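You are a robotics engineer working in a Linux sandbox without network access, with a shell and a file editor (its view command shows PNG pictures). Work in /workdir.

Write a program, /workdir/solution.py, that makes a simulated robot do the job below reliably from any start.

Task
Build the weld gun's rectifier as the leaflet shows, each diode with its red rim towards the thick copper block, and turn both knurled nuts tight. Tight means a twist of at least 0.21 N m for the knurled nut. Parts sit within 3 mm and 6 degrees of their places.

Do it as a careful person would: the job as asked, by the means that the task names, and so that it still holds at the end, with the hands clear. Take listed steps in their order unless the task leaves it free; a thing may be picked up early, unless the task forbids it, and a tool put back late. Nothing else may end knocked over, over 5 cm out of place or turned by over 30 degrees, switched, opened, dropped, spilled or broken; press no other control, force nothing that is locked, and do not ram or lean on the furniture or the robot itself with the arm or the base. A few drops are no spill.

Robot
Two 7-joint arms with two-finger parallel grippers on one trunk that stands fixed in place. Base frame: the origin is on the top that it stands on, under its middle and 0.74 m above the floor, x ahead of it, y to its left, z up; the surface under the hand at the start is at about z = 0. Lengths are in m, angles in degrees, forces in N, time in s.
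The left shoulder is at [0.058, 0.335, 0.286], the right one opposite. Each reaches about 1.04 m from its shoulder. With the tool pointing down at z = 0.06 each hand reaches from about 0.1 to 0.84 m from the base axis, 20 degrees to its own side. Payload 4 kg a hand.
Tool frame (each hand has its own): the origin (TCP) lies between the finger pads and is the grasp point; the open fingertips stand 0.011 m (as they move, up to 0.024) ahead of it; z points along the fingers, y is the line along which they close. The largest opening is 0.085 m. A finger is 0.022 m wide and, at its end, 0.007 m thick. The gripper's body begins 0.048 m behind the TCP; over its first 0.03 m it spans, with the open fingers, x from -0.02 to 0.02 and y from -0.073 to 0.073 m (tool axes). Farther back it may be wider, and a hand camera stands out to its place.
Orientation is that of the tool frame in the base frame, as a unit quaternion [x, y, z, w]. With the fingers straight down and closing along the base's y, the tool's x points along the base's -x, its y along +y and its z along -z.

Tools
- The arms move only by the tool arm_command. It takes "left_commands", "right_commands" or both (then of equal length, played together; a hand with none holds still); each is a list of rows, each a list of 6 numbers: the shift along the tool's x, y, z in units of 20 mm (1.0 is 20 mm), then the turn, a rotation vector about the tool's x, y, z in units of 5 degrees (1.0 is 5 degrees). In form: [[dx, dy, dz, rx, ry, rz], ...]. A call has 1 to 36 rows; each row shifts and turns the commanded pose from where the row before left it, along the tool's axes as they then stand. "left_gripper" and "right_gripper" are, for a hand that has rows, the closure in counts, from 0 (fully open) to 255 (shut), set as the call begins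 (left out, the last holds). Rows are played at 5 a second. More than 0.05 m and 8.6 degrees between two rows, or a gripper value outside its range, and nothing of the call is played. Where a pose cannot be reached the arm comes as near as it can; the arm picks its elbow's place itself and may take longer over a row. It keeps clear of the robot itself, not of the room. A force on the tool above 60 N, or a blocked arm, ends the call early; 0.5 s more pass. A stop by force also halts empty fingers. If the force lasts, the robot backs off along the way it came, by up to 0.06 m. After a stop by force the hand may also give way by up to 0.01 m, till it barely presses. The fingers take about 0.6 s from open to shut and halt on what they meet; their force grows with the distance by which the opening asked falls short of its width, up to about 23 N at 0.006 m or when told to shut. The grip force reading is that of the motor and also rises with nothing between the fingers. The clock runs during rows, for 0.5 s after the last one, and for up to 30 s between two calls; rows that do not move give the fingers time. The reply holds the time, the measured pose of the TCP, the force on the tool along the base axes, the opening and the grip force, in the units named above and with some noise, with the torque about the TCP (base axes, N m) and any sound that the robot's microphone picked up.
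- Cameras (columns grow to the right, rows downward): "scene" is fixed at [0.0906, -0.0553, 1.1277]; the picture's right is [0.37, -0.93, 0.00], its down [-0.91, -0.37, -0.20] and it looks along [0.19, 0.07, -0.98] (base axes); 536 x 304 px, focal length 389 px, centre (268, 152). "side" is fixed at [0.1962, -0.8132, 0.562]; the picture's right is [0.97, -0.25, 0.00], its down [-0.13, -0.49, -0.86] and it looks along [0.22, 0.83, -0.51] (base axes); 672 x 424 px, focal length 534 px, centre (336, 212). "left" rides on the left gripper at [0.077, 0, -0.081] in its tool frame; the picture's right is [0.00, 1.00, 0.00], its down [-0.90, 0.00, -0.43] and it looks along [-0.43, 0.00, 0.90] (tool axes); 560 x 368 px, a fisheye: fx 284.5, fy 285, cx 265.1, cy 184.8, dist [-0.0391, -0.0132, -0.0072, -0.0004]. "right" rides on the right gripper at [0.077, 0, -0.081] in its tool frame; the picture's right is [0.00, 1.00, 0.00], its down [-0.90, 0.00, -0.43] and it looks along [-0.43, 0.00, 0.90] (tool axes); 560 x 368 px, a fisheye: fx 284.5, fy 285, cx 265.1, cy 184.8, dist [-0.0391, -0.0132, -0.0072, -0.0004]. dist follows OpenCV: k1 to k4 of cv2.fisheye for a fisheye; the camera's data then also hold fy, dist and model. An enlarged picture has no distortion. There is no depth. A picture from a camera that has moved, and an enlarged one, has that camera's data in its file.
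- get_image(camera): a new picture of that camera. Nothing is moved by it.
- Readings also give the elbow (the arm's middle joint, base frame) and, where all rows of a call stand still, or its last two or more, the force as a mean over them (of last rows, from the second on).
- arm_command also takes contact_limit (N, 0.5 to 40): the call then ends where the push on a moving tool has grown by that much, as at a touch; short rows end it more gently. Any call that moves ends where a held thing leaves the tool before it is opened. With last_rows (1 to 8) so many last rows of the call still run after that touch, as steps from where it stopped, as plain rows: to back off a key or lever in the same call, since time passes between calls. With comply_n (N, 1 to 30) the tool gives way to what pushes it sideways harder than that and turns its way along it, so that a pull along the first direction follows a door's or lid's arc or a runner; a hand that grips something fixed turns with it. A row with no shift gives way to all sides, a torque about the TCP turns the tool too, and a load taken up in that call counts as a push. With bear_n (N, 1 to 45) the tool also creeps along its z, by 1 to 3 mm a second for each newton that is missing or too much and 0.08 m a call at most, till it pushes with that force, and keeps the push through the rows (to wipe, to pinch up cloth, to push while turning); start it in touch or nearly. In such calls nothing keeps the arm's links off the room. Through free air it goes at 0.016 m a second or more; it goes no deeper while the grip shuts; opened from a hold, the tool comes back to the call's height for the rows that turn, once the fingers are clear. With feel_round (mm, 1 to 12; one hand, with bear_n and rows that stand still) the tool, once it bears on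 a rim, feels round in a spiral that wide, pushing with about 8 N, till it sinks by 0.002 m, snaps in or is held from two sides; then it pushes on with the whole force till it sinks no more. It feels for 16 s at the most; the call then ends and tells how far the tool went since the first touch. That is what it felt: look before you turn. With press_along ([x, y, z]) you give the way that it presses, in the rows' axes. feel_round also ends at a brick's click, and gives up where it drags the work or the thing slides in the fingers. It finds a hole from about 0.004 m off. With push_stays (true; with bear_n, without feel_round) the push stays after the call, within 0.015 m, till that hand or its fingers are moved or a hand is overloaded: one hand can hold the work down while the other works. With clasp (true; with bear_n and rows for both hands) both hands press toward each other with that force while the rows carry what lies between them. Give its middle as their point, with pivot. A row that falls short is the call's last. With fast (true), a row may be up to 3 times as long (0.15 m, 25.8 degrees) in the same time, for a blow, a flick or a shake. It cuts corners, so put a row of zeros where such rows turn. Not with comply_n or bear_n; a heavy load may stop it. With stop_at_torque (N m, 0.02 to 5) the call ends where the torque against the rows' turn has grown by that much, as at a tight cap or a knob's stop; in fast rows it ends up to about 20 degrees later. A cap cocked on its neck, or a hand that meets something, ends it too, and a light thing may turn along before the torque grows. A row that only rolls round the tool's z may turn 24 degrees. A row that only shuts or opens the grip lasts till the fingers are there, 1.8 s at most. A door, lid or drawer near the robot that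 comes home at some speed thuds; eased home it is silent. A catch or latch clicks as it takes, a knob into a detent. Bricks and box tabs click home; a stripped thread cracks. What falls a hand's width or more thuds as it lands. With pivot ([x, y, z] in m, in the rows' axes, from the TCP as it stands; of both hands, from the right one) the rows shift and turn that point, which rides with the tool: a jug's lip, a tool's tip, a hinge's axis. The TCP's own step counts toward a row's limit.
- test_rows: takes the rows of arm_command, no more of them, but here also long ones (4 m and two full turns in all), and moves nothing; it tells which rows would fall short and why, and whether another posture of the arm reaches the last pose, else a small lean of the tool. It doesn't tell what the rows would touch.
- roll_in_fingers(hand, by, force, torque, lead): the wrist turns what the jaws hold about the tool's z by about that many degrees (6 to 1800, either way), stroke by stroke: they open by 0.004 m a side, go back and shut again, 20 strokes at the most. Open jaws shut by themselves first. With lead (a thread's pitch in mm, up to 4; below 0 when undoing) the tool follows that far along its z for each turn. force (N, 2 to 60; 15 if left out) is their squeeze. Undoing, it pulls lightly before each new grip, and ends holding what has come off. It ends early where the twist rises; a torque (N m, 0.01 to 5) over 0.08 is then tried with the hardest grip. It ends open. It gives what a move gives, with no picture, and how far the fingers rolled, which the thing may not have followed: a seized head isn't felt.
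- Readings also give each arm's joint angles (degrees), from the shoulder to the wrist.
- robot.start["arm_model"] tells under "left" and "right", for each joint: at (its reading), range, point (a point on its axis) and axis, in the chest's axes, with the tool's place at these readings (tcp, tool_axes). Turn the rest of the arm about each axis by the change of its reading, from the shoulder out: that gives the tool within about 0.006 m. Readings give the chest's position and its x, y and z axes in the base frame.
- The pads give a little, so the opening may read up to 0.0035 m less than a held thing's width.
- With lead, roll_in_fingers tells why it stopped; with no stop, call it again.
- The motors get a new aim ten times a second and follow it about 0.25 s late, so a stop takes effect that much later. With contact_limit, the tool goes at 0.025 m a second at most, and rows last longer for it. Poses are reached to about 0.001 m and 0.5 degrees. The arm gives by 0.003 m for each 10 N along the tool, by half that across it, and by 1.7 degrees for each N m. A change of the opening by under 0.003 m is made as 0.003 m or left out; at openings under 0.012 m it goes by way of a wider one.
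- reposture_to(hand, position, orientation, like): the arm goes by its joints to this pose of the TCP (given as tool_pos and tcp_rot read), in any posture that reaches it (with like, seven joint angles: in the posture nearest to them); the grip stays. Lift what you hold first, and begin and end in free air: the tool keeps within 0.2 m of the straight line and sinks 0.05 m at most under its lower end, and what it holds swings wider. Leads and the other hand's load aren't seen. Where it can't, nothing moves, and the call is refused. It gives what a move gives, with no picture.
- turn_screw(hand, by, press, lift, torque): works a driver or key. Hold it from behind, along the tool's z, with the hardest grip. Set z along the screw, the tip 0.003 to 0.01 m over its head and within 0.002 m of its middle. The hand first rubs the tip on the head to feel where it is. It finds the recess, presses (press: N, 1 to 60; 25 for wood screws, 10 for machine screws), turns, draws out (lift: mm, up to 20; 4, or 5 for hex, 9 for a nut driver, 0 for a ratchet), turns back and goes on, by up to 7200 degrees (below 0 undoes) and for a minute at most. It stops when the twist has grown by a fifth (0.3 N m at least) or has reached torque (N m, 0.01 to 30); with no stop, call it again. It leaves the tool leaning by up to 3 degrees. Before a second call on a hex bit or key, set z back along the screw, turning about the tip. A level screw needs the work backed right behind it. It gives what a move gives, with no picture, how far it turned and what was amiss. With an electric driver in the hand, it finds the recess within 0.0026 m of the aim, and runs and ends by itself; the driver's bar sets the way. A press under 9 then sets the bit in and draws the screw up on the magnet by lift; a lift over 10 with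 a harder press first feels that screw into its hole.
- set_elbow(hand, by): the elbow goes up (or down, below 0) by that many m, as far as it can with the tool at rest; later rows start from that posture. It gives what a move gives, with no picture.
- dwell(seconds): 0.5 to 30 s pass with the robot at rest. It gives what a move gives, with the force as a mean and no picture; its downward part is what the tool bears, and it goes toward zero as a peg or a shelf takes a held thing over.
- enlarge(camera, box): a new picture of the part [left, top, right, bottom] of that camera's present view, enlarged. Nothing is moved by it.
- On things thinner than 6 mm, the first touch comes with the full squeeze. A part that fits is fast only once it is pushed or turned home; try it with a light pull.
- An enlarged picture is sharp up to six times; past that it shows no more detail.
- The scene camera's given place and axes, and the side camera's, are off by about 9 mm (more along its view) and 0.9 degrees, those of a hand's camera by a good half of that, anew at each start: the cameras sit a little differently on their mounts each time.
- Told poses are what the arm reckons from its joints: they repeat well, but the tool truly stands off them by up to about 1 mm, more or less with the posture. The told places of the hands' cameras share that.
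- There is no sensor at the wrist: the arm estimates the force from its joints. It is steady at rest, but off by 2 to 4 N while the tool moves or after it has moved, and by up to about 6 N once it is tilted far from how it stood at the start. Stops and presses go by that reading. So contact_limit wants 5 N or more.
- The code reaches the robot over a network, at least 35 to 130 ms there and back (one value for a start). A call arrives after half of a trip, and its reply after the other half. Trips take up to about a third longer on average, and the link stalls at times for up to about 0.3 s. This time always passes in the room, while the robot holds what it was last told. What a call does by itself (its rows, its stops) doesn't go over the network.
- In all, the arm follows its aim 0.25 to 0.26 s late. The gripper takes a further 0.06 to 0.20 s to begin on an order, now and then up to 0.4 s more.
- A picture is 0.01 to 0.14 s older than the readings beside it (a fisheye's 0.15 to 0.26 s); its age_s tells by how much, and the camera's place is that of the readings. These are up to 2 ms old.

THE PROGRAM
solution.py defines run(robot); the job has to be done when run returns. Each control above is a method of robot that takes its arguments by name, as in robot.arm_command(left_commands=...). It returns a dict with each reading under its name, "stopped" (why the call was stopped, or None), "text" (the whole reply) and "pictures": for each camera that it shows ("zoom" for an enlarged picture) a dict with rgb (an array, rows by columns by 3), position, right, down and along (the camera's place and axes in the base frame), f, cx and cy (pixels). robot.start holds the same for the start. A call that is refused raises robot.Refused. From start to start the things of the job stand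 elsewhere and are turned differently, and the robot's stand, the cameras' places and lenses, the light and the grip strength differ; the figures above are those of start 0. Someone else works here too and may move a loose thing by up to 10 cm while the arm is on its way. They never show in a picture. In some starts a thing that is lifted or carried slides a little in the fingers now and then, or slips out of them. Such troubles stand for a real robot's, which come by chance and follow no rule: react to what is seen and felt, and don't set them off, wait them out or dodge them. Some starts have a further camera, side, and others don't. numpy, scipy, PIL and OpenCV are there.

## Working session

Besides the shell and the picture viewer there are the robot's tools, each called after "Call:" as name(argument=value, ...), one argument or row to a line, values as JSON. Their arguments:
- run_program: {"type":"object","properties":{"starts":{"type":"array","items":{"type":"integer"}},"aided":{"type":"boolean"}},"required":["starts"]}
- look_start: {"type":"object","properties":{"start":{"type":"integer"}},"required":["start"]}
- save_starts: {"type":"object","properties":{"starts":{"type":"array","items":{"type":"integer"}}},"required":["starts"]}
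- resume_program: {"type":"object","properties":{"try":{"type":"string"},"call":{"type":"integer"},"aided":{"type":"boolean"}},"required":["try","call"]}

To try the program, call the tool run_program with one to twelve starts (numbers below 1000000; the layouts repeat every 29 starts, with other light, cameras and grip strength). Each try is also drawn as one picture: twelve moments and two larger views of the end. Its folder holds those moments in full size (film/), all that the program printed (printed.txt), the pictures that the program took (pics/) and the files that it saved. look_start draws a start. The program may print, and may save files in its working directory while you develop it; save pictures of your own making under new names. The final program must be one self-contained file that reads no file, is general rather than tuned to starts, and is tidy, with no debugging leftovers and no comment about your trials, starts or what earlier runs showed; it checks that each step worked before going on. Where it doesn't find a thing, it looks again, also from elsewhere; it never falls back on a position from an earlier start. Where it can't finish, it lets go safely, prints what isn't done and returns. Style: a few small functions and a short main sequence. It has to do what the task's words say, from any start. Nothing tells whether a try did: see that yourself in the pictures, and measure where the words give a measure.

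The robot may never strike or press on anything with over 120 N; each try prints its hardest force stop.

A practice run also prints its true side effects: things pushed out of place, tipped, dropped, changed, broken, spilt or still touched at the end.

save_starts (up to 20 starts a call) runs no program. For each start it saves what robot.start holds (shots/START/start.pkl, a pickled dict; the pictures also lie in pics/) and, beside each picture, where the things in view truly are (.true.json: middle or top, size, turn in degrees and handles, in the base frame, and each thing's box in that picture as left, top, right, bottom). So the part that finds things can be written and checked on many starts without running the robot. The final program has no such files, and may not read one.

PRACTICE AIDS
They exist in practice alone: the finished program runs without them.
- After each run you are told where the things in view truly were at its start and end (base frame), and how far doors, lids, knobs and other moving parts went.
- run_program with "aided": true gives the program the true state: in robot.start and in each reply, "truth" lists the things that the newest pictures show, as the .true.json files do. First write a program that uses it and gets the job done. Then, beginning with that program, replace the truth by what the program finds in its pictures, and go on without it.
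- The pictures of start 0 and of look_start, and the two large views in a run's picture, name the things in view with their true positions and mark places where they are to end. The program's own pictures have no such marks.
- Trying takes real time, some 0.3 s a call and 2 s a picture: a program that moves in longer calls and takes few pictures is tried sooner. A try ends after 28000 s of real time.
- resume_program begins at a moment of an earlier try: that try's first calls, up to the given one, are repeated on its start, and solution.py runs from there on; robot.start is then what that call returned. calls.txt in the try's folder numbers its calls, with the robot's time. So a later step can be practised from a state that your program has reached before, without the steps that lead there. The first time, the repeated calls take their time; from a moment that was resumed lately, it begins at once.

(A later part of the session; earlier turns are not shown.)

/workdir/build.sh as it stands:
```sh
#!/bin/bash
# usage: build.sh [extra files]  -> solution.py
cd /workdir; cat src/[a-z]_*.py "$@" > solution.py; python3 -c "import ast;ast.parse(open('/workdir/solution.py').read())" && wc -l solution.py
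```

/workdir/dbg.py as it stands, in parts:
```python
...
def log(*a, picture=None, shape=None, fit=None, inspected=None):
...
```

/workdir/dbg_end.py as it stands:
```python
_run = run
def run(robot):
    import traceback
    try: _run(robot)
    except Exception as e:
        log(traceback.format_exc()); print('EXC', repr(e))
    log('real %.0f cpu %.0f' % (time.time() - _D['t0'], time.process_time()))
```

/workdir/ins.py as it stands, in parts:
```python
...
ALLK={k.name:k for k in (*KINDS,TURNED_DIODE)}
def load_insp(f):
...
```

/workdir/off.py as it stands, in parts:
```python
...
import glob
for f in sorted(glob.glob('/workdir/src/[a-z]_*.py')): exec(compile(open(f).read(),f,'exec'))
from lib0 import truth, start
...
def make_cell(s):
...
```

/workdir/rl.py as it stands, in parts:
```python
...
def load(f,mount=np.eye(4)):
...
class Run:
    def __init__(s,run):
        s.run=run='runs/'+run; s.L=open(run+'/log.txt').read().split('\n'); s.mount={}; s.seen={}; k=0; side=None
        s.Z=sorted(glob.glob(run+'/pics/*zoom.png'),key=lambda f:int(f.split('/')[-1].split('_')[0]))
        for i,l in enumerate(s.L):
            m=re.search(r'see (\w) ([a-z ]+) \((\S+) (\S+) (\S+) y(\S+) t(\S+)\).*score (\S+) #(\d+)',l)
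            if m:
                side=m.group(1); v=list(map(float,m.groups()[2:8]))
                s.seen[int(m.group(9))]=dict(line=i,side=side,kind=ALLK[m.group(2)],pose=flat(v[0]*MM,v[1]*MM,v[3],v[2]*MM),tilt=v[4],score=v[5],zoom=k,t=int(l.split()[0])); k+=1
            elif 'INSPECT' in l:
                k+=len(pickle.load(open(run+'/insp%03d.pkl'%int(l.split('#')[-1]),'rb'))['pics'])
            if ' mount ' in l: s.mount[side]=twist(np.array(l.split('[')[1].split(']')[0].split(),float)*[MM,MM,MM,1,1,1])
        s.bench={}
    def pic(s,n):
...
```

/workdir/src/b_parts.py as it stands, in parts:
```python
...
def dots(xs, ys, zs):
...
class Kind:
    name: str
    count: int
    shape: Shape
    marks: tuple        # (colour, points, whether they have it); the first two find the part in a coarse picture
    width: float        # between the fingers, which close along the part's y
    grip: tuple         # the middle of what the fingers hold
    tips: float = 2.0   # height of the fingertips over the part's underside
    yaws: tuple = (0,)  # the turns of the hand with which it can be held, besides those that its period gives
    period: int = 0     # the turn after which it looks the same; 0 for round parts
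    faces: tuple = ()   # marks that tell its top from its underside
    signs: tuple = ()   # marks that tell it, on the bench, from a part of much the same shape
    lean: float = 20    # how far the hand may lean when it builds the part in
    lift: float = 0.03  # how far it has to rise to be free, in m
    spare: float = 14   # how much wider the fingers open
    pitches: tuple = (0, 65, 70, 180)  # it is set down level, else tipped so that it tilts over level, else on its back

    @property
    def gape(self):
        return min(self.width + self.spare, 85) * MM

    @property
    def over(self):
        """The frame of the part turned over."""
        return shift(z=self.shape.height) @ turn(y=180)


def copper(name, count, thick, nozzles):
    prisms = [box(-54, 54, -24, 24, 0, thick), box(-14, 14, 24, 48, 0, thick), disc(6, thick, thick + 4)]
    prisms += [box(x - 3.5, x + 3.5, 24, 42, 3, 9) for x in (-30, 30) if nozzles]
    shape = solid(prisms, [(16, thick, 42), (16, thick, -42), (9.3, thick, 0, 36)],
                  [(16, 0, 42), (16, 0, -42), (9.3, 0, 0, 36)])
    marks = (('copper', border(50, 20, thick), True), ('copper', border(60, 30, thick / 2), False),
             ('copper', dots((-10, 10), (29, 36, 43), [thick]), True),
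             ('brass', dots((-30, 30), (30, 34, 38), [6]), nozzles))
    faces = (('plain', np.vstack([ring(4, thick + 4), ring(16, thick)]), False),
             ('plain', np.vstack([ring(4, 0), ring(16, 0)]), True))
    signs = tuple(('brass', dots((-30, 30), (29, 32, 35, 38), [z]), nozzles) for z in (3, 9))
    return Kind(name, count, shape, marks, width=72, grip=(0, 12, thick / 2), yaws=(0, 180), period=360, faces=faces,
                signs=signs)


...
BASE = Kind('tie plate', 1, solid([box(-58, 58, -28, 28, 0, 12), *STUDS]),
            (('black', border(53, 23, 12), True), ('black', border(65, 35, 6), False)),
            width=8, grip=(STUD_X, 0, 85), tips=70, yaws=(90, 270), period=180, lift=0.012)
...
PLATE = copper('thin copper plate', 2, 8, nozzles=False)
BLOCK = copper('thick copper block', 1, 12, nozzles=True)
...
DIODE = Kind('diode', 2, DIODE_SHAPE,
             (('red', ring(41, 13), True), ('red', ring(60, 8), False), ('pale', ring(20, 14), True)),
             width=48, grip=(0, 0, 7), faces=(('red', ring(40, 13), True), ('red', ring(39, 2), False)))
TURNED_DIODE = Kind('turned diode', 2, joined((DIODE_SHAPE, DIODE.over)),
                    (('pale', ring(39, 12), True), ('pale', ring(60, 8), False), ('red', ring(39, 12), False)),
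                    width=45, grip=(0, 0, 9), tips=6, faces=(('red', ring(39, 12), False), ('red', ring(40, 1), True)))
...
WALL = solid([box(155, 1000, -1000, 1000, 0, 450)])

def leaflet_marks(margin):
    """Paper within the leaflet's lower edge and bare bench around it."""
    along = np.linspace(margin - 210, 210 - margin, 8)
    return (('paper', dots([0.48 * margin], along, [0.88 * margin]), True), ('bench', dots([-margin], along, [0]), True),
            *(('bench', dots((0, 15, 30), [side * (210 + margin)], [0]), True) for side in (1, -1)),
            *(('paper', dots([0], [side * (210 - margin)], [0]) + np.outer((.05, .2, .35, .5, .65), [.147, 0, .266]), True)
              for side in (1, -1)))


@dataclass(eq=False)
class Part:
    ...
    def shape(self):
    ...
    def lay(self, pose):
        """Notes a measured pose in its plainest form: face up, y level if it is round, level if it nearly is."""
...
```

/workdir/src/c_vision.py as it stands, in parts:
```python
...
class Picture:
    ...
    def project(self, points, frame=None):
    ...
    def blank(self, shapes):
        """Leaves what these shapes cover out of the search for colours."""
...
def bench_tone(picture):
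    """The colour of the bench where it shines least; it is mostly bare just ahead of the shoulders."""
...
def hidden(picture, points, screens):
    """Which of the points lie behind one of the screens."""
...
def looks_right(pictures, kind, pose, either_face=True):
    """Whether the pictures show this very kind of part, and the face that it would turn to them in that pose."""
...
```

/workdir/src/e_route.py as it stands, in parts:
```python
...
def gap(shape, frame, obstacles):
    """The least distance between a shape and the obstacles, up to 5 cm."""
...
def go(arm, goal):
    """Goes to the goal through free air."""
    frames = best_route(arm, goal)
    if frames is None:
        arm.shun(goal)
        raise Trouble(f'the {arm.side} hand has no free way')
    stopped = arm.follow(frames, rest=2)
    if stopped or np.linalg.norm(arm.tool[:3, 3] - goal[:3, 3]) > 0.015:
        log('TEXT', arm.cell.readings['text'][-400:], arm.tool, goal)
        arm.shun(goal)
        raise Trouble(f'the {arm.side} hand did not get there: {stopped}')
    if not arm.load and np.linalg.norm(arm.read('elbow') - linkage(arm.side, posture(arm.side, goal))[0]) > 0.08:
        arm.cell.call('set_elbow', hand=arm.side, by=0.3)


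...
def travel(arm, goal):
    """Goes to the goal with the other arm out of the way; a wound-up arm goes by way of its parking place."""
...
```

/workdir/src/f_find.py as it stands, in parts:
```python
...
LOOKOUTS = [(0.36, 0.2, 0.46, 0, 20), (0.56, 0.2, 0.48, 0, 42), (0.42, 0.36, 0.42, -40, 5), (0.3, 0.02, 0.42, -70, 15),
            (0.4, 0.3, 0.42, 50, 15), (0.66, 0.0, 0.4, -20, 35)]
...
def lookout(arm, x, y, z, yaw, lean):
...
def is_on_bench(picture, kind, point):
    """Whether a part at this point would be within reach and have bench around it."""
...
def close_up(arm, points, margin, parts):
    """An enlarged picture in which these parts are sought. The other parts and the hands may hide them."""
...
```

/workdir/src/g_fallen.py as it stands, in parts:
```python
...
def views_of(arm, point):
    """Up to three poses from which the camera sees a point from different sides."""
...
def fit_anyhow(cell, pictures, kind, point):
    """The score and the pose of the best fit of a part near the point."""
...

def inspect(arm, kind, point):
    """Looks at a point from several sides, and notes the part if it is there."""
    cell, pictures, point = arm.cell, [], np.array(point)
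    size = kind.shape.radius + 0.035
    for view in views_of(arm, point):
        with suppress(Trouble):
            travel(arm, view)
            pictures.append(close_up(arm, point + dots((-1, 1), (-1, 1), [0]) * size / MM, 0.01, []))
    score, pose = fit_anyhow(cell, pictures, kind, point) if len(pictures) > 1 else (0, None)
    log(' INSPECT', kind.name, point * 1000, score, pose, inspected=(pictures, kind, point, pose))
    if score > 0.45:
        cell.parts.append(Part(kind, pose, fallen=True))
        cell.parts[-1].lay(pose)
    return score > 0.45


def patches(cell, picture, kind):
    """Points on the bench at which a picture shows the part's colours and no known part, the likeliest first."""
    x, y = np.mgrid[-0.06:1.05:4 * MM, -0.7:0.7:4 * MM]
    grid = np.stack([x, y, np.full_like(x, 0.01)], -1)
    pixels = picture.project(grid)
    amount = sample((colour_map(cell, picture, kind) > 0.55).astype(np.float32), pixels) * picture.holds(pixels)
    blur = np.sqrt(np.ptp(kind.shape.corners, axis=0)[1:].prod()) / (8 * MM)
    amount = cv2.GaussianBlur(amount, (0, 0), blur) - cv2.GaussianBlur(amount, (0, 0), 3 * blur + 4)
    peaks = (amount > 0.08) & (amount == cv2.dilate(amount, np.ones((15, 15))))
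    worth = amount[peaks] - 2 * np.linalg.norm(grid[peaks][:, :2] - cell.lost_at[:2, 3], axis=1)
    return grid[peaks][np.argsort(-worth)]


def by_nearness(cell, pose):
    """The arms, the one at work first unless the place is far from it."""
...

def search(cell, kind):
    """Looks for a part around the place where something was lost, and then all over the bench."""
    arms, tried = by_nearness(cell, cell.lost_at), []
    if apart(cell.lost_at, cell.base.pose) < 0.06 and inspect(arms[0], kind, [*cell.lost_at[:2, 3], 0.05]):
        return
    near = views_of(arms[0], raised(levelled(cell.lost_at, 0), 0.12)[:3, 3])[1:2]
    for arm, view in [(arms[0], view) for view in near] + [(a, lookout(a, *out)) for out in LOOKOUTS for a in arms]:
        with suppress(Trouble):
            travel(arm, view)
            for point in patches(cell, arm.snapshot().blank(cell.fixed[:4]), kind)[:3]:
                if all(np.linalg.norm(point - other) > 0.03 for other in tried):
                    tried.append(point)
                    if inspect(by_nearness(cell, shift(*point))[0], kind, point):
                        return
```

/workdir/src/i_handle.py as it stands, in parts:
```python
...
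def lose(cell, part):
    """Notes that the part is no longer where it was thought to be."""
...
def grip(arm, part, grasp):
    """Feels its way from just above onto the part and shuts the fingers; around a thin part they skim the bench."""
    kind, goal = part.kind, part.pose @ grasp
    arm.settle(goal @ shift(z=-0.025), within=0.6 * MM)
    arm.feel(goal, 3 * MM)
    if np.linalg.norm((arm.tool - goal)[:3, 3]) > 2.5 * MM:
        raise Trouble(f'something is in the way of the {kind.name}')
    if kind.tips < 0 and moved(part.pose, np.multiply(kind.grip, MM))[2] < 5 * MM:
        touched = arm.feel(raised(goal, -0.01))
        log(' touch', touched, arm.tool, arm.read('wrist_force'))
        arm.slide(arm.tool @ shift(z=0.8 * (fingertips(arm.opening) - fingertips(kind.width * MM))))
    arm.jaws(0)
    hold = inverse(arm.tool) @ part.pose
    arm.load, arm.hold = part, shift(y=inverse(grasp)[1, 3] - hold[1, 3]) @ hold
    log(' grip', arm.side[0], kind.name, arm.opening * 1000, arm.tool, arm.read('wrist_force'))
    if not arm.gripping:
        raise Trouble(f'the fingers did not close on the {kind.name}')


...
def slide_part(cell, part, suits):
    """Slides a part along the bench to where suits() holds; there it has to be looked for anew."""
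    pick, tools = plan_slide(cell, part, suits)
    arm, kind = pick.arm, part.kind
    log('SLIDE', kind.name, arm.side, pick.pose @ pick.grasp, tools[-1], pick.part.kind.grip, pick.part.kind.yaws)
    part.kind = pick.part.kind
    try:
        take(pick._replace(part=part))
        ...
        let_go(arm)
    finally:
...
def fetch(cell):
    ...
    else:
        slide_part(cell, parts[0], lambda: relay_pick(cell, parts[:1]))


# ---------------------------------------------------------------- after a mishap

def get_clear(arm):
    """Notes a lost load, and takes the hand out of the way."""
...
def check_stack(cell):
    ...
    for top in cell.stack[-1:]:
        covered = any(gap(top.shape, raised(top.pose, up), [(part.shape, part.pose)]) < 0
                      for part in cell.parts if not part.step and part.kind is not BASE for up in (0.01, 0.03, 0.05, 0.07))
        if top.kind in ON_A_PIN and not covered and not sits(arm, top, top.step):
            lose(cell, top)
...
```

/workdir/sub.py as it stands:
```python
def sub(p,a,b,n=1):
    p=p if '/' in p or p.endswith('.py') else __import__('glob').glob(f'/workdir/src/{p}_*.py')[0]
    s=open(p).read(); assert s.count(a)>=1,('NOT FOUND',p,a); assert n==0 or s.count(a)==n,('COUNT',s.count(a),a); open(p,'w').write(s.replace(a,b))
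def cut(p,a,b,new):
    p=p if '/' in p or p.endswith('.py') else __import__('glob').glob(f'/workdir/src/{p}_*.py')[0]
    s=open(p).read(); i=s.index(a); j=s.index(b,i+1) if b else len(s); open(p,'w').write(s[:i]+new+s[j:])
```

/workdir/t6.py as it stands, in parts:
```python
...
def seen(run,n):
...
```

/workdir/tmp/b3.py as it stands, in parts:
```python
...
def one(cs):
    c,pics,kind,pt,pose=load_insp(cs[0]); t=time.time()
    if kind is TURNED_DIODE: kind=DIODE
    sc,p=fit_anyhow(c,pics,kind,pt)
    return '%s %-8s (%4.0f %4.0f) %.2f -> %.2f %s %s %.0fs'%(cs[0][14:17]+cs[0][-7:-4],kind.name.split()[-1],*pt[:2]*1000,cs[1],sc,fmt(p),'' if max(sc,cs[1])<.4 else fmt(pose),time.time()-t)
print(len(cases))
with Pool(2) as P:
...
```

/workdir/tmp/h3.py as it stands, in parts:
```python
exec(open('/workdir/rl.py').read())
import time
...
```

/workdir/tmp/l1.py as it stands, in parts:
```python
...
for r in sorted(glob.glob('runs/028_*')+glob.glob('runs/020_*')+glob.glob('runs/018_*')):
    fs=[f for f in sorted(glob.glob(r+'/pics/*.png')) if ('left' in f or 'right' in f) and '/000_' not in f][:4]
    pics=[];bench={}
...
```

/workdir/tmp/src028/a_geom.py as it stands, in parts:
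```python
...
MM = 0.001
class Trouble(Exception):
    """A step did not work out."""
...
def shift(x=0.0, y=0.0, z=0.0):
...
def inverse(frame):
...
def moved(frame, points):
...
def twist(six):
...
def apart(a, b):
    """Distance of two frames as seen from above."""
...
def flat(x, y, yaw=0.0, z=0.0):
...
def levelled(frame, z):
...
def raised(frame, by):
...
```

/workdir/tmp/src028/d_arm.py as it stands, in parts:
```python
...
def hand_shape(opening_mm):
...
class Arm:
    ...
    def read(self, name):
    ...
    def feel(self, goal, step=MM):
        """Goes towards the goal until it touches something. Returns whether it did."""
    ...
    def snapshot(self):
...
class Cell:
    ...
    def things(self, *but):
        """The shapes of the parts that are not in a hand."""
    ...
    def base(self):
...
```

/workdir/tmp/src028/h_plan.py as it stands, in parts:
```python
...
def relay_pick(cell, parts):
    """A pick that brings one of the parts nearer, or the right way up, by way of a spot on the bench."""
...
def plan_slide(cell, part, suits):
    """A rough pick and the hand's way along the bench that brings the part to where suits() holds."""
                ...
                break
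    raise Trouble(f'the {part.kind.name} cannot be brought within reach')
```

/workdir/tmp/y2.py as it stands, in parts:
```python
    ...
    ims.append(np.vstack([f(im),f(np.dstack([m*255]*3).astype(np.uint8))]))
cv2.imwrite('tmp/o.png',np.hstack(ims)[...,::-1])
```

```bash
sleep 120; cd /workdir; f=/tmp/bash_jobs.1000/3bc291e56f09; cat $f/rc; awk '{for(i=1;i<=NF;i++) if($i=="->"){ if ($(i+1)>0.25 || $(i-1)>0.4) print}}' $f/stdout | grep -v "^142" | cut -c1-130
```

```text
0
133134 plate    ( 352  104) 0.68 -> 0.68 (353.6 101.9 -0.1 y88 t0.8) (353.6 101.9 -0.1 y88 t0.7) 12s
134104 plate    (  44  132) 0.84 -> 0.85 (44.5 135.8 0.2 y178 t0.2) (44.5 135.8 0.2 y178 t0.2) 11s
137090 plate    ( 344  140) 0.71 -> 0.73 (336.7 138.3 0.3 y-70 t0.2) (336.7 138.3 0.3 y-70 t0.1) 12s
137125 diode    ( 284 -108) 0.09 -> 0.90 (284.6 -108.5 0.1 y50 t1.0) (278.4 -112.6 -0.8 y-136 t1.4) 6s
137133 diode    ( 516  104) 0.18 -> 0.30 (523.1 67.2 21.6 y99 t90.8)  6s
137136 diode    ( 508  176) 0.17 -> 0.26 (516.4 177.0 23.3 y101 t89.2)  7s
137153 diode    ( 284 -108) 0.51 -> 0.91 (284.8 -107.2 0.1 y26 t0.7) (284.7 -107.1 14.1 y151 t179.5) 6s
138081 plate    ( 660   -8) 0.71 -> 0.58 (655.9 -3.0 4.8 y5 t1.6) (655.9 -3.2 4.5 y-175 t1.3) 12s
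139051 sleeve   ( 224  224) 0.93 -> 0.94 (234.9 218.2 81.1 y62 t179.5) (234.9 218.2 81.1 y-26 t179.5) 4s
140134 diode    ( 372   64) 0.21 -> 0.91 (440.0 12.0 0.1 y0 t0.4) (443.6 8.9 29.7 y-56 t138.3) 6s
140136 diode    ( 440   12) 0.13 -> 0.73 (440.3 12.2 0.3 y37 t1.4) (443.6 21.3 15.9 y33 t48.2) 6s
140145 diode    ( 516  -76) 0.09 -> 0.90 (439.8 12.9 0.4 y26 t1.3) (446.1 23.2 25.6 y-75 t98.3) 6s
140151 diode    (  48 -120) 0.12 -> 0.31 (-5.2 -42.7 56.1 y-52 t80.1)  6s
140163 diode    ( 496  100) 0.12 -> 0.80 (439.8 11.1 -0.1 y-157 t0.3) (431.5 9.7 22.0 y-5 t159.5) 6s
140166 diode    ( 440   12) 0.52 -> 0.88 (439.5 11.5 0.7 y-147 t1.9) (439.2 11.3 14.7 y-144 t178.4) 6s
143086 plate    ( 236   36) 0.15 -> 0.75 (230.9 37.4 0.6 y-105 t1.0) (227.7 36.4 26.1 y74 t163.4) 12s
143088 plate    ( 236   76) 0.34 -> 0.78 (231.3 37.3 0.2 y-105 t0.2) (230.0 33.2 15.9 y75 t165.0) 12s
143096 plate    ( 236   36) 0.23 -> 0.74 (231.0 37.4 0.1 y-105 t0.3) (230.7 27.0 22.6 y-105 t162.7) 12s
143097 plate    ( 452   20) 0.15 -> 0.63 (471.5 32.5 3.9 y-172 t4.2) (471.6 35.8 -0.1 y-173 t3.6) 12s
143099 plate    ( 568  -44) 0.42 -> 0.78 (471.0 33.1 4.3 y-172 t3.9) (471.0 33.5 4.7 y-173 t4.2) 12s
143100 plate    ( 512   24) 0.14 -> 0.66 (471.3 32.4 4.0 y-171 t5.1) (469.8 37.3 12.7 y-164 t178.3) 12s
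143103 plate    ( 236   76) 0.10 -> 0.71 (231.3 37.2 0.4 y-105 t0.5) (248.1 33.0 24.5 y-76 t175.4) 12s
143107 plate    ( 484   48) 0.44 -> 0.71 (471.5 32.5 3.6 y-171 t4.5) (471.5 32.4 3.4 y-171 t4.1) 12s
143108 plate    ( 236   32) 0.10 -> 0.75 (231.0 37.6 0.0 y-105 t0.9) (249.1 27.4 14.7 y-76 t176.9) 12s
143109 plate    ( 448   12) 0.44 -> 0.56 (471.6 32.6 3.5 y-172 t4.0) (471.6 32.6 3.5 y-172 t4.1) 12s
143111 plate    ( 572  -44) 0.81 -> 0.47 (480.4 34.2 11.8 y9 t175.0) (471.1 33.4 4.2 y-172 t4.7) 11s
143135 block    ( 748 -212) 0.14 -> 0.71 (743.1 -213.0 0.1 y-46 t0.5) (764.0 -203.8 19.5 y-87 t176.1) 13s
143138 block    ( 712 -196) 0.64 -> 0.65 (743.1 -213.2 1.4 y-46 t0.4) (743.3 -213.4 0.8 y-46 t0.4) 13s
143165 plate    ( 244   64) 0.75 -> 0.75 (230.8 38.1 1.2 y-105 t0.6) (230.8 38.0 1.3 y-105 t0.6) 12s
143212 nut      ( 836  132) 0.86 -> 0.88 (837.1 132.5 17.0 y36 t178.6) (837.0 132.5 17.1 y-62 t178.5) 4s
143229 nut      ( 644    0) 0.79 -> 0.79 (647.3 -2.1 0.9 y174 t1.3) (647.1 -1.9 1.0 y-22 t1.2) 5s
144103 block    ( 788 -184) 0.53 -> 0.58 (782.8 -184.1 1.1 y-111 t1.2) (782.8 -183.9 0.7 y-111 t0.2) 13s
144164 yoke     ( 916   56) 0.87 -> 0.87 (900.6 61.4 11.8 y-20 t179.0) (900.6 61.4 11.8 y-20 t179.0) 6s
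```

```bash
cd /workdir && python3 - <<'E'
from sub import *
sub('b',"""    signs = tuple(('brass', dots((-30, 30), (29, 32, 35, 38), [z]), nozzles) for z in (3, 9))
""","""    signs = (*(('brass', dots((-30, 30), (29, 32, 35, 38), [z]), nozzles) for z in (3, 9)),
             *(('bench', dots((-10, 10), (29, 36, 43), [z]), False) for z in (0, thick)))
""")
sub('b',"# marks that tell it, on the bench, from a part of much the same shape","# marks that tell it, on the bench, from a part of much the same outline")
cut('g',"def inspect(","def patches(",'''def inspect(cell, kind, point, looks=2):
    """Looks at a point from several sides, and notes the part if it is there; one at the edge gets a second look."""
    arm, pictures, point = by_nearness(cell, shift(*point))[0], [], np.array(point)
    size = kind.shape.radius + 0.035
    for view in views_of(arm, point):
        with suppress(Trouble):
            travel(arm, view)
            pictures.append(close_up(arm, point + dots((-1, 1), (-1, 1), [0]) * size / MM, 0.01, []))
    score, pose = fit_anyhow(cell, pictures, kind, point) if len(pictures) > 1 else (0, None)
    log(' INSPECT', kind.name, point * 1000, score, pose, inspected=(pictures, kind, point, pose))
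    if looks > 1 and 0.3 < score < 0.7 and apart(pose, shift(*point)) > 0.04:
        return inspect(cell, kind, moved(pose, kind.shape.middle), looks - 1)
    if score > 0.45:
        cell.parts.append(Part(kind, pose, fallen=True))
        cell.parts[-1].lay(pose)
    return score > 0.45


''')
cut('g',"def search(",None,'''def search(cell, kind):
    """Looks for a part where something was lost, then all over the bench, and last on top of the other parts."""
    arms, kind = by_nearness(cell, cell.lost_at), DIODE if kind is TURNED_DIODE else kind
    if apart(cell.lost_at, cell.base.pose) < 0.06 and inspect(cell, kind, [*cell.lost_at[:2, 3], 0.05]):
        return
    near, tried, on_parts = views_of(arms[0], raised(levelled(cell.lost_at, 0), 0.12)[:3, 3])[1:2], [], []
    lookouts = [(arm, lookout(arm, *out)) for outs in (LOOKOUTS[:2], LOOKOUTS[2:]) for arm in arms for out in outs]
    for arm, view in [(arms[0], view) for view in near] + lookouts:
        with suppress(Trouble):
            travel(arm, view)
            picture = arm.snapshot().blank(cell.fixed[:4])
            for point in patches(cell, picture, kind)[:4]:
                if any(np.linalg.norm(point - other) < 0.03 for other in tried + on_parts):
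                    continue
                if hidden(picture, point[None] - [0, 0, 0.009], cell.things())[0]:
                    on_parts.append(point)
                elif is_on_bench(picture, kind, point):
                    tried.append(point)
                    if inspect(cell, kind, point):
                        return
    any(inspect(cell, kind, point) for point in on_parts[:4])
''')
sub('i',"""    else:
        slide_part(cell, parts[0], lambda: relay_pick(cell, parts[:1]))
""","""    else:
        try:
            slide_part(cell, parts[0], lambda: relay_pick(cell, parts[:1]))
        finally:
            lose(cell, parts[0])
""")
E
cat > tmp/p1.py <<'E'
exec(open('/workdir/rl.py').read())
run,insp,kind=sys.argv[1],sys.argv[2],ALLK[sys.argv[3]]
r=Run(run); c,_,_,_,_=load_insp('runs/%s/insp%s.pkl'%(run,insp)); c.fixed[5]=(WALL,c.fixed[5][1]); c.lost_at=flat(float(sys.argv[4])*MM,float(sys.argv[5])*MM)
cam=make_cell(0).arms[0].camera
fs=[f for f in sorted(glob.glob(r.run+'/pics/*.png'),key=lambda f:int(f.split('/')[-1].split('_')[0])) if ('left' in f or 'right' in f) and '/000_' not in f]
bench={}; ims=[]
for f in fs:
    side='left' if 'left' in f else 'right'; p,d=load(f,r.mount[side[0]]); p.blank([(hand_shape(85),p.told@inverse(cam))]); bench.setdefault(side,bench_tone(p)); p.bench=bench[side]
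    if int(f.split('/')[-1].split('_')[0])<int(sys.argv[6]): continue
    p.blank(c.fixed[:4]); out=[]; im=d['rgb'].copy()
    for pt in patches(c,p,kind)[:4]:
        tag='P' if hidden(p, pt[None] - [0, 0, 0.009], c.things())[0] else '' if is_on_bench(p,kind,pt) else 'x'
        out.append('%s(%.0f %.0f)'%(tag,*pt[:2]*1000)); cv2.circle(im,tuple(int(x) for x in p.project(pt)),12,{'P':(0,255,0),'':(255,0,255),'x':(0,0,0)}[tag],1)
    print(f.split('/')[-1],*out); ims.append(im)
    if len(ims)==12: break
ims+= [ims[0]*0]*(-len(ims)%3)
cv2.imwrite('tmp/o.png',np.vstack([np.hstack(ims[i:i+3]) for i in range(0,len(ims),3)])[...,::-1])
E
grep -n "TROUBLE\|PICK" runs/028_start142/log.txt | head -12; python3 tmp/p1.py 028_start142 116 diode 200 400 100
```

```text
91:133 PICK sleeve right (233.4 269.7 74.7 y75.0 t0.0) lean 0 0.012 
108:191 PICK sleeve right (233.4 221.7 74.7 y75.0 t0.0) lean 0 0.008 
125:231 PICK insulating board left (428.5 301.2 33.3 y-90.1 t0.0) lean 0 0.007 
143:282 PICK thin copper plate left (432.1 467.5 17.6 y39.5 t0.0) lean 0 0.012 
160:332 PICK diode left (153.5 -0.5 22.9 y-75.0 t0.0) lean 0 0.012 
175:376 PICK thick copper block left (293.1 -14.5 17.6 y8.2 t0.0) lean 0 0.011 
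192:417 PICK diode left (162.0 452.7 24.3 y45.0 t47.0) lean -47 0.012 
197:436 TROUBLE the diode did not come up 
352:1188 TROUBLE the turned diode was not found 
508:1970 TROUBLE the turned diode was not found 
655:2698 TROUBLE the turned diode was not found 
102_right.png (216 392) (108 400) P(332 304) (168 496)
320_left.png (160 448) x(-60 304) P(284 72) P(376 24)
345_left.png (132 228) (180 168) (212 576) (228 632)
372_right.png (196 368) (168 488) (64 484) P(332 304)
402_left.png x(812 696) (724 204) (728 92) (732 -136)
432_right.png (336 472) (256 532) (220 560) (388 436)
448_left.png (160 448) (396 636) (36 176) (88 444)
466_right.png (204 332) P(316 296) (192 244) P(292 228)
489_left.png P(312 340) x(-56 80) (64 76) (52 -76)
517_right.png (108 420) (184 380) (44 488) (40 136)
520_left.png (164 448) (76 404) x(316 696) (184 176)
539_right.png (124 -252) x(876 424) x(876 312) x(880 48)
```

View /workdir/tmp/o.png

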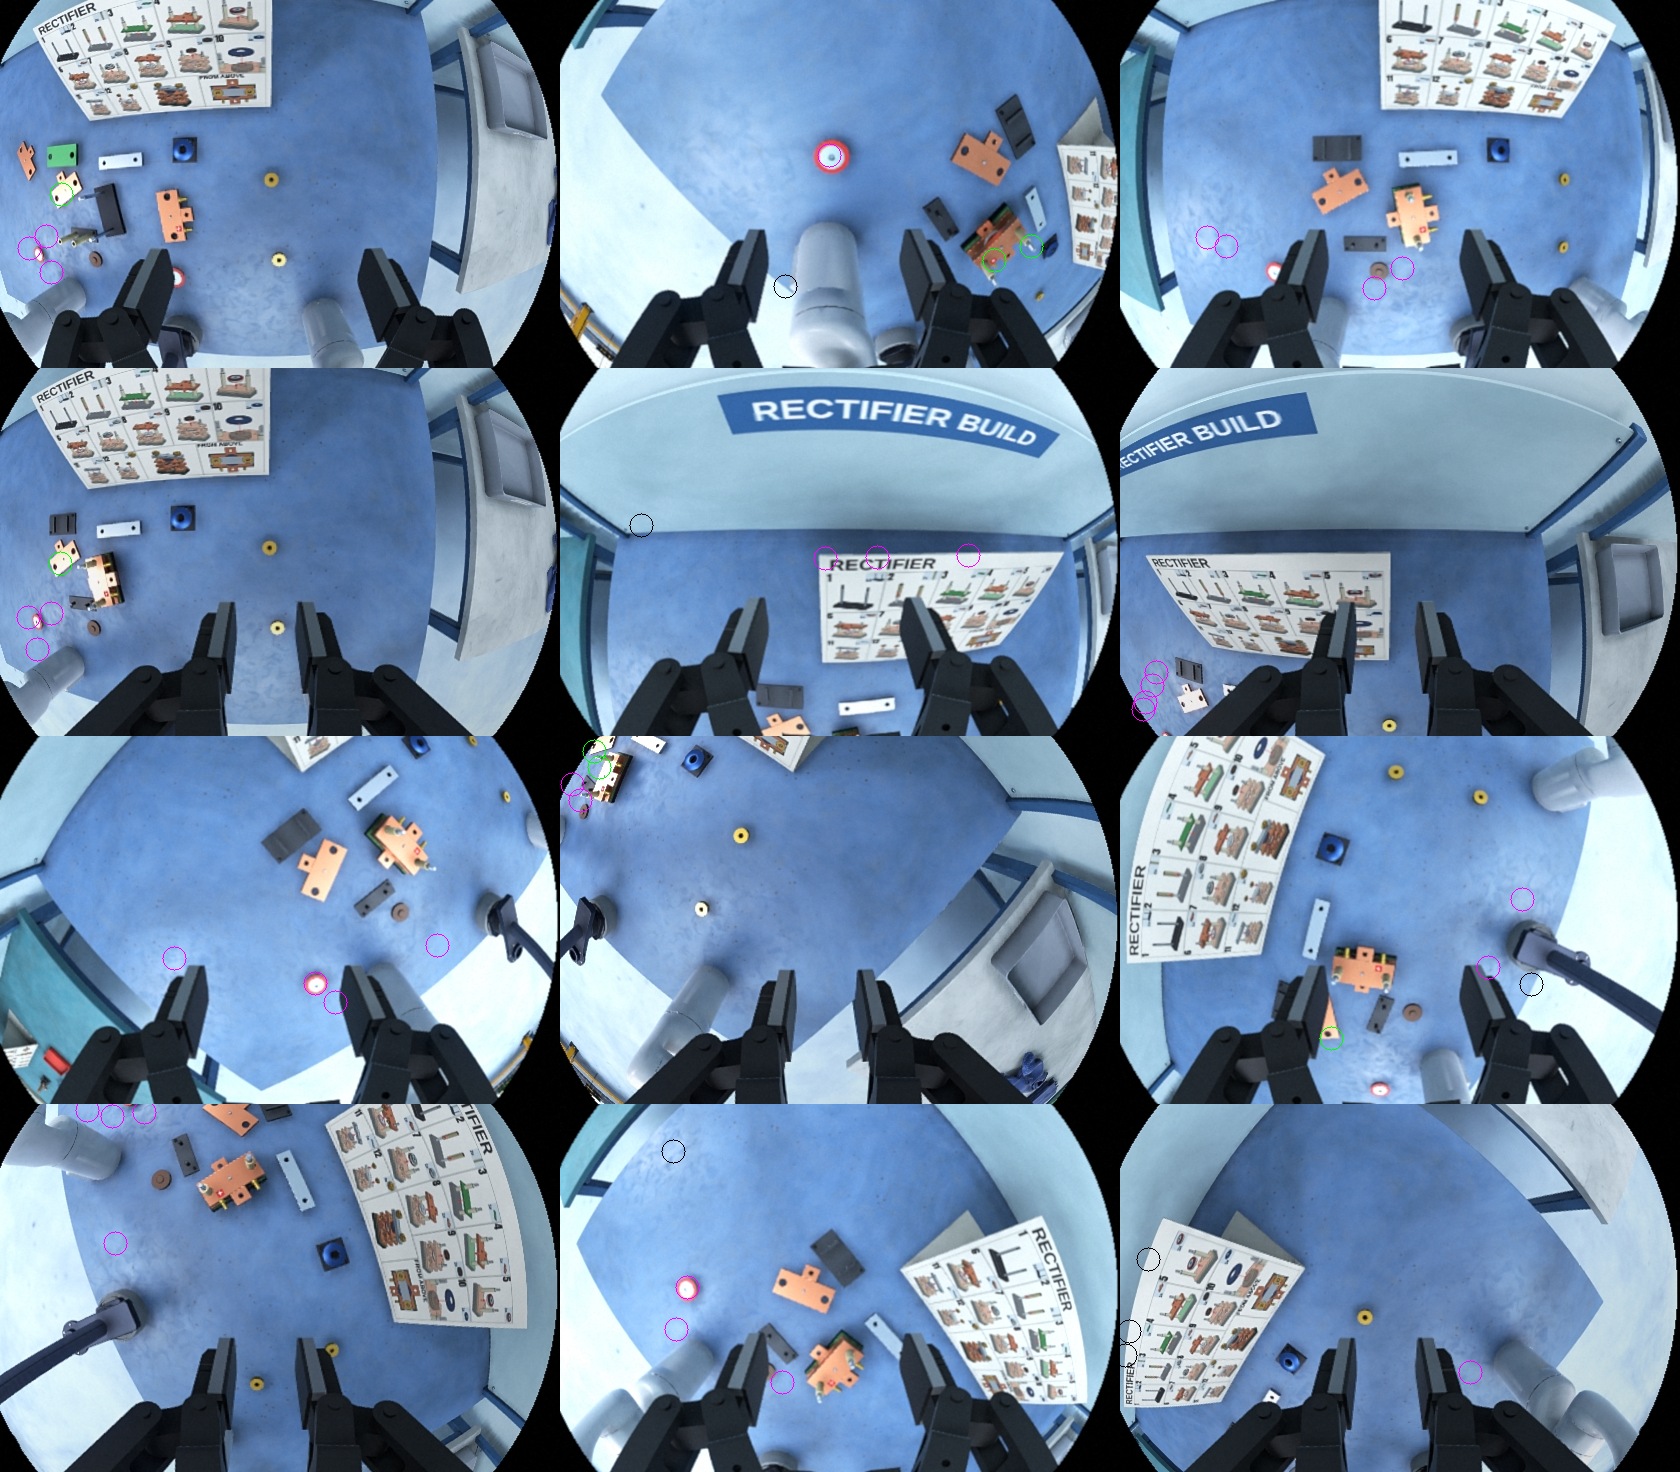

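```bash
cd /workdir && python3 - <<'E'
from sub import *
sub('i',"""    else:
        try:
            slide_part(cell, parts[0], lambda: relay_pick(cell, parts[:1]))
        finally:
            lose(cell, parts[0])
""","""    else:
        slide_part(cell, parts[0], lambda: relay_pick(cell, parts[:1]))
""")
sub('h',"""    raise Trouble(f'the {part.kind.name} cannot be brought within reach')
""","""    return None, []
""")
sub('i',"""    pick, tools = plan_slide(cell, part, suits)
""","""    pick, tools = plan_slide(cell, part, suits)
    if pick is None:
        lose(cell, part)
        raise Trouble(f'the {part.kind.name} cannot be brought within reach')
""")
sub('g',"patches(cell, picture, kind)[:4]","patches(cell, picture, kind)[:3]")
sub('e',"log('TEXT', arm.cell.readings['text'][-400:], arm.tool, goal)","log('TEXT', [l[:200] for l in arm.cell.readings['text'].split('\\n') if ': [' not in l[:32] and 'gripper_' not in l], arm.tool, goal)")
E
sed -i 's/^    if kind is TURNED_DIODE: kind=DIODE/&/' tmp/b3.py; cat > tmp/b4.py <<'E'
exec(open('/workdir/tmp/b3.py').read().replace("print(len(cases))","cases=[c for c in cases if c[1]>.45 or c[0][14:17]+c[0][-7:-4] in ('143109','143097')]; print(len(cases))"))
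E
python3 tmp/b4.py 'runs/02[08]_*' | cut -c1-130
```

```text
30
123184 nut      ( 860  -60) 0.80 -> 0.80 (856.8 -56.0 0.9 y79 t1.4) (856.9 -56.0 0.9 y-174 t1.2) 4s
124118 plate    ( 276  260) 0.65 -> 0.65 (272.0 257.1 0.3 y-58 t0.5) (272.0 257.2 0.3 y-58 t0.5) 12s
125090 sleeve   (  68   16) 0.88 -> 0.90 (102.5 -8.0 74.7 y-13 t179.9) (102.4 -8.0 74.7 y39 t179.9) 4s
125153 diode    ( 360   48) 0.83 -> 0.85 (359.3 46.7 14.4 y30 t179.0) (359.5 46.7 0.5 y159 t0.8) 7s
126099 diode    ( 572 -292) 0.93 -> 0.93 (570.6 -293.6 0.1 y179 t1.1) (570.9 -293.7 0.1 y-43 t1.5) 6s
128117 plate    ( 276  496) 0.71 -> 0.71 (271.4 496.5 -0.5 y-80 t0.6) (271.4 496.5 -0.5 y-80 t0.6) 12s
128160 yoke     ( 325   96) 0.89 -> 0.90 (326.6 95.3 87.7 y149 t0.8) (326.6 95.3 87.7 y149 t1.0) 9s
130088 diode    ( 616   92) 0.76 -> 0.77 (614.1 92.7 -0.9 y-81 t0.6) (614.1 92.8 -0.8 y-72 t0.5) 7s
130092 diode    ( 616   92) 0.81 -> 0.81 (614.7 92.4 0.1 y72 t1.1) (614.7 92.4 0.1 y151 t1.1) 7s
130095 diode    ( 616   92) 0.75 -> 0.76 (615.0 92.3 0.6 y-85 t0.9) (615.0 92.2 0.6 y4 t0.9) 7s
130098 diode    ( 616   92) 0.84 -> 0.84 (614.9 92.4 0.2 y37 t0.3) (614.9 92.4 0.2 y-108 t0.2) 7s
130102 diode    ( 616   92) 0.77 -> 0.79 (614.8 92.4 0.2 y-4 t0.3) (614.7 92.5 -0.1 y162 t0.8) 7s
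130105 diode    ( 616   92) 0.76 -> 0.77 (614.9 92.3 0.7 y-63 t1.9) (614.9 92.3 0.7 y-172 t2.2) 7s
130142 plate    ( 952   80) 0.63 -> 0.63 (950.2 75.3 0.1 y-26 t1.4) (950.1 75.2 0.3 y-26 t1.3) 11s
133134 plate    ( 352  104) 0.68 -> 0.68 (353.6 101.9 -0.1 y88 t0.8) (353.6 101.9 -0.1 y88 t0.7) 11s
134104 plate    (  44  132) 0.84 -> 0.85 (44.5 136.0 0.0 y178 t0.4) (44.5 135.8 0.2 y178 t0.2) 11s
137090 plate    ( 344  140) 0.71 -> 0.73 (336.7 138.3 0.3 y-70 t0.2) (336.7 138.3 0.3 y-70 t0.1) 12s
137153 diode    ( 284 -108) 0.51 -> 0.91 (284.8 -107.2 0.1 y13 t0.6) (284.7 -107.1 14.1 y151 t179.5) 6s
138081 plate    ( 660   -8) 0.71 -> 0.33 (651.1 -3.1 20.6 y5 t164.7) (655.9 -3.2 4.5 y-175 t1.3) 12s
139051 sleeve   ( 224  224) 0.93 -> 0.93 (234.9 218.2 81.1 y-130 t179.5) (234.9 218.2 81.1 y-26 t179.5) 4s
140166 diode    ( 440   12) 0.52 -> 0.88 (439.5 11.5 0.7 y69 t1.9) (439.2 11.3 14.7 y-144 t178.4) 6s
143097 plate    ( 452   20) 0.15 -> 0.67 (471.5 32.4 3.9 y-172 t4.3) (471.6 35.8 -0.1 y-173 t3.6) 12s
143109 plate    ( 448   12) 0.44 -> 0.53 (471.6 32.6 3.5 y-172 t4.1) (471.6 32.6 3.5 y-172 t4.1) 12s
143111 plate    ( 572  -44) 0.81 -> 0.85 (471.1 33.4 4.4 y-172 t4.3) (471.1 33.4 4.2 y-172 t4.7) 11s
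143138 block    ( 712 -196) 0.64 -> 0.65 (743.3 -213.3 0.8 y-46 t0.5) (743.3 -213.4 0.8 y-46 t0.4) 13s
143165 plate    ( 244   64) 0.75 -> 0.75 (230.8 38.1 1.2 y-105 t0.6) (230.8 38.0 1.3 y-105 t0.6) 12s
143212 nut      ( 836  132) 0.86 -> 0.88 (837.1 132.4 17.0 y-23 t178.5) (837.0 132.5 17.1 y-62 t178.5) 5s
143229 nut      ( 644    0) 0.79 -> 0.80 (647.1 -1.9 1.0 y53 t1.2) (647.1 -1.9 1.0 y-22 t1.2) 5s
144103 block    ( 788 -184) 0.53 -> 0.58 (782.6 -184.0 1.3 y-111 t1.3) (782.8 -183.9 0.7 y-111 t0.2) 13s
144164 yoke     ( 916   56) 0.87 -> 0.87 (900.6 61.4 11.8 y-20 t179.0) (900.6 61.4 11.8 y-20 t179.0) 6s
```

```bash
cd /workdir && for s in 137 140; do n=$(grep -n "did not get there" runs/028_start$s/log.txt | head -1 | cut -d: -f1); sed -n "$((n-14)),$((n+6))p" runs/028_start$s/log.txt | cut -c1-230 | grep -v "^right_\|^chest pos"; echo; done; cat > tmp/b5.py <<'E'
exec(open('/workdir/rl.py').read())
bad=0;n=0
for run in [f.split('/')[1] for f in sorted(glob.glob('runs/02[08]_*/log.txt'))]:
    r=Run(run)
    for k,e in r.seen.items():
        if e['kind'] in (PLATE,BLOCK) and e['pose'][2,3]<.012 and e['score']>.4 and e['side'] in r.mount and e['tilt']<.1:
            p=r.pic(k); p.screens=[(hand_shape(85),p.tool)]; n+=1
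            if not looks_right([p],e['kind'],e['pose'],False): print(run,k,e['kind'].name,e['score'],e['t'])
print(n)
E
python3 tmp/b5.py
```

```text
484 PICK diode right (252.6 -148.8 24.3 y45.0 t47.0) lean -47 0.012 
494  go r (294.0 -107.4 78.9 y45.0 t47.0) elbow 0.08 [ 33  57 -20  84  12  89 -12] 
494   see r diode (249.9 -152.6 0.1 y45.0 t0.0) d [2.6 -0.8 0.1 | 0.0 0.0 0.0] score 0.65 #122
496   see r diode (250.5 -152.2 0.1 y45.0 t0.0) d [0.6 -0.2 0.1 | 0.0 0.0 0.0] score 0.68 #123
502  grip r diode 47.200 (255.5 -146.5 24.1 y45.0 t46.9) [ 1.3 -0.1  0.1] 
504   see r diode (249.8 -153.0 30.0 y45.0 t0.2) d [-0.9 -0.7 0.0 | 0.2 0.0 -0.0] score 0.84 #124
504 ASIDE 65 (400.0 0.0 0.0 y-60.0 t0.0) (401.2 -0.7 24.8 y-60.5 t68.1) 
507 TEXT t_gripper_force: 3.2
right joints allow a turn about the tool's z of: [220.0, -270.0]
chest axes: [[1.0, 0.0, 0.0], [0.0, 1.0, 0.0], [0.0, 0.0, 1.0]]
stopped in row 10 (right hand): the held thing left the tool; the commanded pose is now the measured one (300.6 -101.8 65.0 y12.6 t12.2) (401.2 -0.7 54.8 y-60.5 t68.1) 
507 TROUBLE the right hand did not get there: stopped in row 10 (right hand): the held thing left the tool; the commanded pose is now the measured one 
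514  go r (344.7 -66.2 290.0 y42.8 t0.0) elbow 0.04 [ 22  14 -26  95   6  72  -6] 
519  go r (248.1 -71.8 180.0 y134.7 t0.0) elbow 0.08 [ 17  17 -45 119  16  50  64] 
523  go r (320.2 -72.1 180.0 y44.7 t0.0) elbow 0.04 [ 28  19 -21 112   8  51  -9] 
529  go r (270.6 -157.2 180.0 y-105.3 t0.0) elbow 0.00 [  42    6    4  128    0   46 -144] 
529  INSPECT turned diode [ 284. -108.   10.] 0.085 (278.4 -112.6 -0.8 y-136.1 t1.4) #125
542  go r (544.4 -130.6 161.0 y136.0 t20.0) elbow 0.04 [ 14  27 -13 105  17  29 100] 

1524   see l yoke (178.5 -280.5 -0.1 y10.8 t0.0) d [0.1 1.6 -0.1 | -0.0 0.0 -0.3] score 0.77 #211
1526   see l yoke (178.5 -280.4 -0.1 y10.9 t0.0) d [0.0 0.2 -0.1 | -0.0 0.0 0.1] score 0.74 #212
1533  grip l yoke 28.100 (180.7 -280.8 26.6 y11.0 t9.9) [ 2.4  2.2 -2.3] 
1535   see l yoke (177.8 -280.2 29.5 y10.7 t0.6) d [-0.7 0.4 -0.8 | -0.0 0.6 -0.1] score 0.92 #213
1543 TEXT , -0.001]
left joints allow a turn about the tool's z of: [120.0, 0.0]
chest axes: [[1.0, 0.0, 0.0], [0.0, 1.0, 0.0], [0.0, 0.0, 1.0]] (172.8 -253.2 362.0 y11.0 t10.0) (275.4 -21.6 152.4 y23.6 t9.4) 
1543 TROUBLE the left hand did not get there: None 
1544 ASIDE 0 (360.0 -120.0 0.0 y90.0 t0.0) (360.3 -117.5 27.4 y90.3 t9.4) 
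1552  go l (360.3 -117.5 57.4 y90.3 t9.4) elbow 0.03 [  60   43   11   95  -22   37 -125] 
1557  low l (361.0 -120.5 -0.8 y89.6 t0.2) [ 0.1 -0.1 -3.9] 
1563  go l (271.9 28.7 240.0 y91.1 t0.0) elbow 0.02 [  71   12   20  106   -5   62 -140] 
1563   see l tie plate (273.2 -21.2 -0.1 y22.8 t0.0) d [0.7 0.9 -0.1 | 0.0 0.0 -0.5] score 0.74 #214
1563   see l disc spring (273.8 -20.1 82.2 y67.7 t0.2) d [0.1 -0.2 0.2 | -0.2 0.1 0.0] score 0.77 #215
Traceback (most recent call last):
  File "/workdir/tmp/b5.py", line 4, in <module>
    r=Run(run)
  File "<string>", line 17, in __init__
ValueError: could not convert string to float: '|'
```

```bash
cd /workdir && python3 - <<'E'
s=open('rl.py').read()
s=s.replace("if ' mount ' in l: s.mount[side]=twist(np.array(l.split('[')[1].split(']')[0].split(),float)*[MM,MM,MM,1,1,1])","if ' mount ' in l: s.mount[side]=twist(np.array(l.split('[')[1].split(']')[0].replace('|','').split(),float)*([MM,MM,MM,1,1,1] if '|' not in l else [MM*MM]*3+[1]*3))")
open('rl.py','w').write(s)
E
python3 tmp/b5.py
```

```text
028_start138 28 thin copper plate 0.46 119
028_start138 83 thin copper plate 0.65 373
028_start138 84 thin copper plate 0.65 375
228
```

```bash
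cd /workdir && cat > final.py <<'E'
import glob,re,ast,sys
s=''.join(open(f).read() for f in sorted(glob.glob('/workdir/src/[a-z]_*.py')))
s=re.sub(r'(?m)^ *log\(.*\)\n','',s)
s=s.rstrip('\n')+'\n'
s=re.sub(r'\n{4,}','\n\n\n',s)
ast.parse(s); assert 'log(' not in s.replace('np.log(','')
for i,l in enumerate(s.split('\n')):
    if len(l)>120: print('LONG',i+1,len(l),l.strip()[:100])
open(sys.argv[1] if len(sys.argv)>1 else '/workdir/solution.py','w').write(s); print(s.count('\n'),'lines')
E
python3 final.py tmp/final.py; python3 -m pyflakes tmp/final.py 2>&1 | head; python3 - <<'E'
import ast,re
s=open('/workdir/tmp/final.py').read(); t=ast.parse(s)
names=[n.name for n in ast.walk(t) if isinstance(n,(ast.FunctionDef,ast.ClassDef))]+[x.id for n in t.body if isinstance(n,ast.Assign) for tg in n.targets for x in ast.walk(tg) if isinstance(x,ast.Name)]
print([n for n in names if len(re.findall(r'\b'+n+r'\b',s))<2])
for f in ast.walk(t):
    if isinstance(f,ast.FunctionDef):
        st={x.id for x in ast.walk(f) if isinstance(x,ast.Name) and isinstance(x.ctx,ast.Store)}; ld={x.id for x in ast.walk(f) if isinstance(x,ast.Name) and isinstance(x.ctx,ast.Load)}
        if st-ld-{'_'}: print(f.name,st-ld-{'_'})
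for n in t.body:
    if isinstance(n,(ast.Import,ast.ImportFrom)):
        for a in n.names:
            if len(re.findall(r'\b'+(a.asname or a.name)+r'\b',s))<2: print('unused',a.name)
E
```

```text
LONG 348 121 return (('paper', dots([0.48 * margin], along, [0.88 * margin]), True), ('bench', dots([-margin], al
LONG 350 123 *(('paper', dots([0], [side * (210 - margin)], [0]) + np.outer((.05, .2, .35, .5, .65), [.147, 0, .2
LONG 1884 123 for part in cell.parts if not part.step and part.kind is not BASE for up in (0.01, 0.03, 0.05, 0.07)
1968 lines
python3.13: No module named pyflakes
['run']
grip {'touched'}
```

```bash
cd /workdir && python3 - <<'E'
from sub import *
cut('b',"def leaflet_marks(","@dataclass(eq=False)",'''def leaflet_marks(margin):
    """Paper within the leaflet's edges and bare bench around it."""
    along, up = np.linspace(margin - 210, 210 - margin, 8), np.outer((0.05, 0.2, 0.35, 0.5, 0.65), [0.147, 0, 0.266])
    return (('paper', dots([0.48 * margin], along, [0.88 * margin]), True),
            ('bench', dots([-margin], along, [0]), True),
            *(('bench', dots((0, 15, 30), [side * (210 + margin)], [0]), True) for side in (1, -1)),
            *(('paper', dots([0], [side * (210 - margin)], [0]) + up, True) for side in (1, -1)))


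''')
sub('i',"""        covered = any(gap(top.shape, raised(top.pose, up), [(part.shape, part.pose)]) < 0
                      for part in cell.parts if not part.step and part.kind is not BASE for up in (0.01, 0.03, 0.05, 0.07))
""","""        loose = cell.things(cell.base, *cell.stack)
        covered = any(gap(top.shape, raised(top.pose, up), loose) < 0 for up in (0.01, 0.03, 0.05, 0.07))
""")
sub('i',"""        touched = arm.feel(raised(goal, -0.01))
        log(' touch', touched, arm.tool, arm.read('wrist_force'))
""","""        arm.feel(raised(goal, -0.01))
        log(' touch', arm.tool, arm.read('wrist_force'))
""")
E
python3 final.py tmp/final.py; (python3 t4.py 19 27 22 > tmp/t4a.txt 2>&1 & python3 t4.py 7 10 14 28 > tmp/t4b.txt 2>&1; wait); cat tmp/t4a.txt tmp/t4b.txt
```

```text
1968 lines
19 r r r l r r HIGH-aside *r-47/65(0.56,-0.24) r l *l-20!2/0(0.32,-0.12) r r r-10 r r 37s
27 [slide plate r g42 y90 d0.07 t0] r r r r r r *r-47/65(0.60,0.00) r r r l10 *r55/0(0.52,0.00) r *l20/0(0.40,0.00) r *r30/0(0.40,0.00) r 50s
22 r r r r r r HIGH-aside *r-47/65(0.40,0.00) r r r l10 [slide yoke r45 g47 y-15 d0.04 t-25] HIGH-aside *r-47/0(0.40,0.00) r r *r30/0(0.40,0.00) r 37s
{'t': (np.float64(0.55), np.float64(1.89)), 'rows': (np.float64(26.0), np.int64(55)), 'high': (np.float64(15.1), np.int64(54)), 'over': (np.float64(1.02), np.int64(9))}
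7 r r r r r r *r-47/65(0.60,0.04) r l *r20/0(0.40,0.00) r l10 *r47/0(0.56,0.04) r r *r30/0(0.40,0.00) l 52s
10 r r r r r *l20/0(0.40,0.00) r *r-47/65(0.40,0.00) r r r l10 r *r10/0(0.40,0.00) r *l30/0(0.40,0.00) l 38s
14 l l10 *r20/0(0.40,0.00) r l l r *r-47/65(0.40,0.00) r [slide plate l55 g-30 y15 d0.04 t24] *l47/0(0.40,0.00) r r r r r r 39s
28 [slide plate r g42 y90 d0.04 t0] r r r r r *r30/0(0.32,-0.08) r *r-47/65(0.56,-0.04) r r r *l10/0(0.40,0.00) r [slide yoke l45!4 g0 y30 d0.04 t25] *l47/0(0.48,0.00) r r r 43s
{'t': (np.float64(0.57), np.float64(1.85)), 'rows': (np.float64(24.06), np.int64(55)), 'high': (np.float64(11.09), np.int64(23)), 'over': (np.float64(1.87), np.int64(27))}
```

```bash
cd /workdir && ./build.sh dbg.py dbg_end.py && rm -rf tmp/src029 && cp -r src tmp/src029
```

```text
2043 solution.py
```

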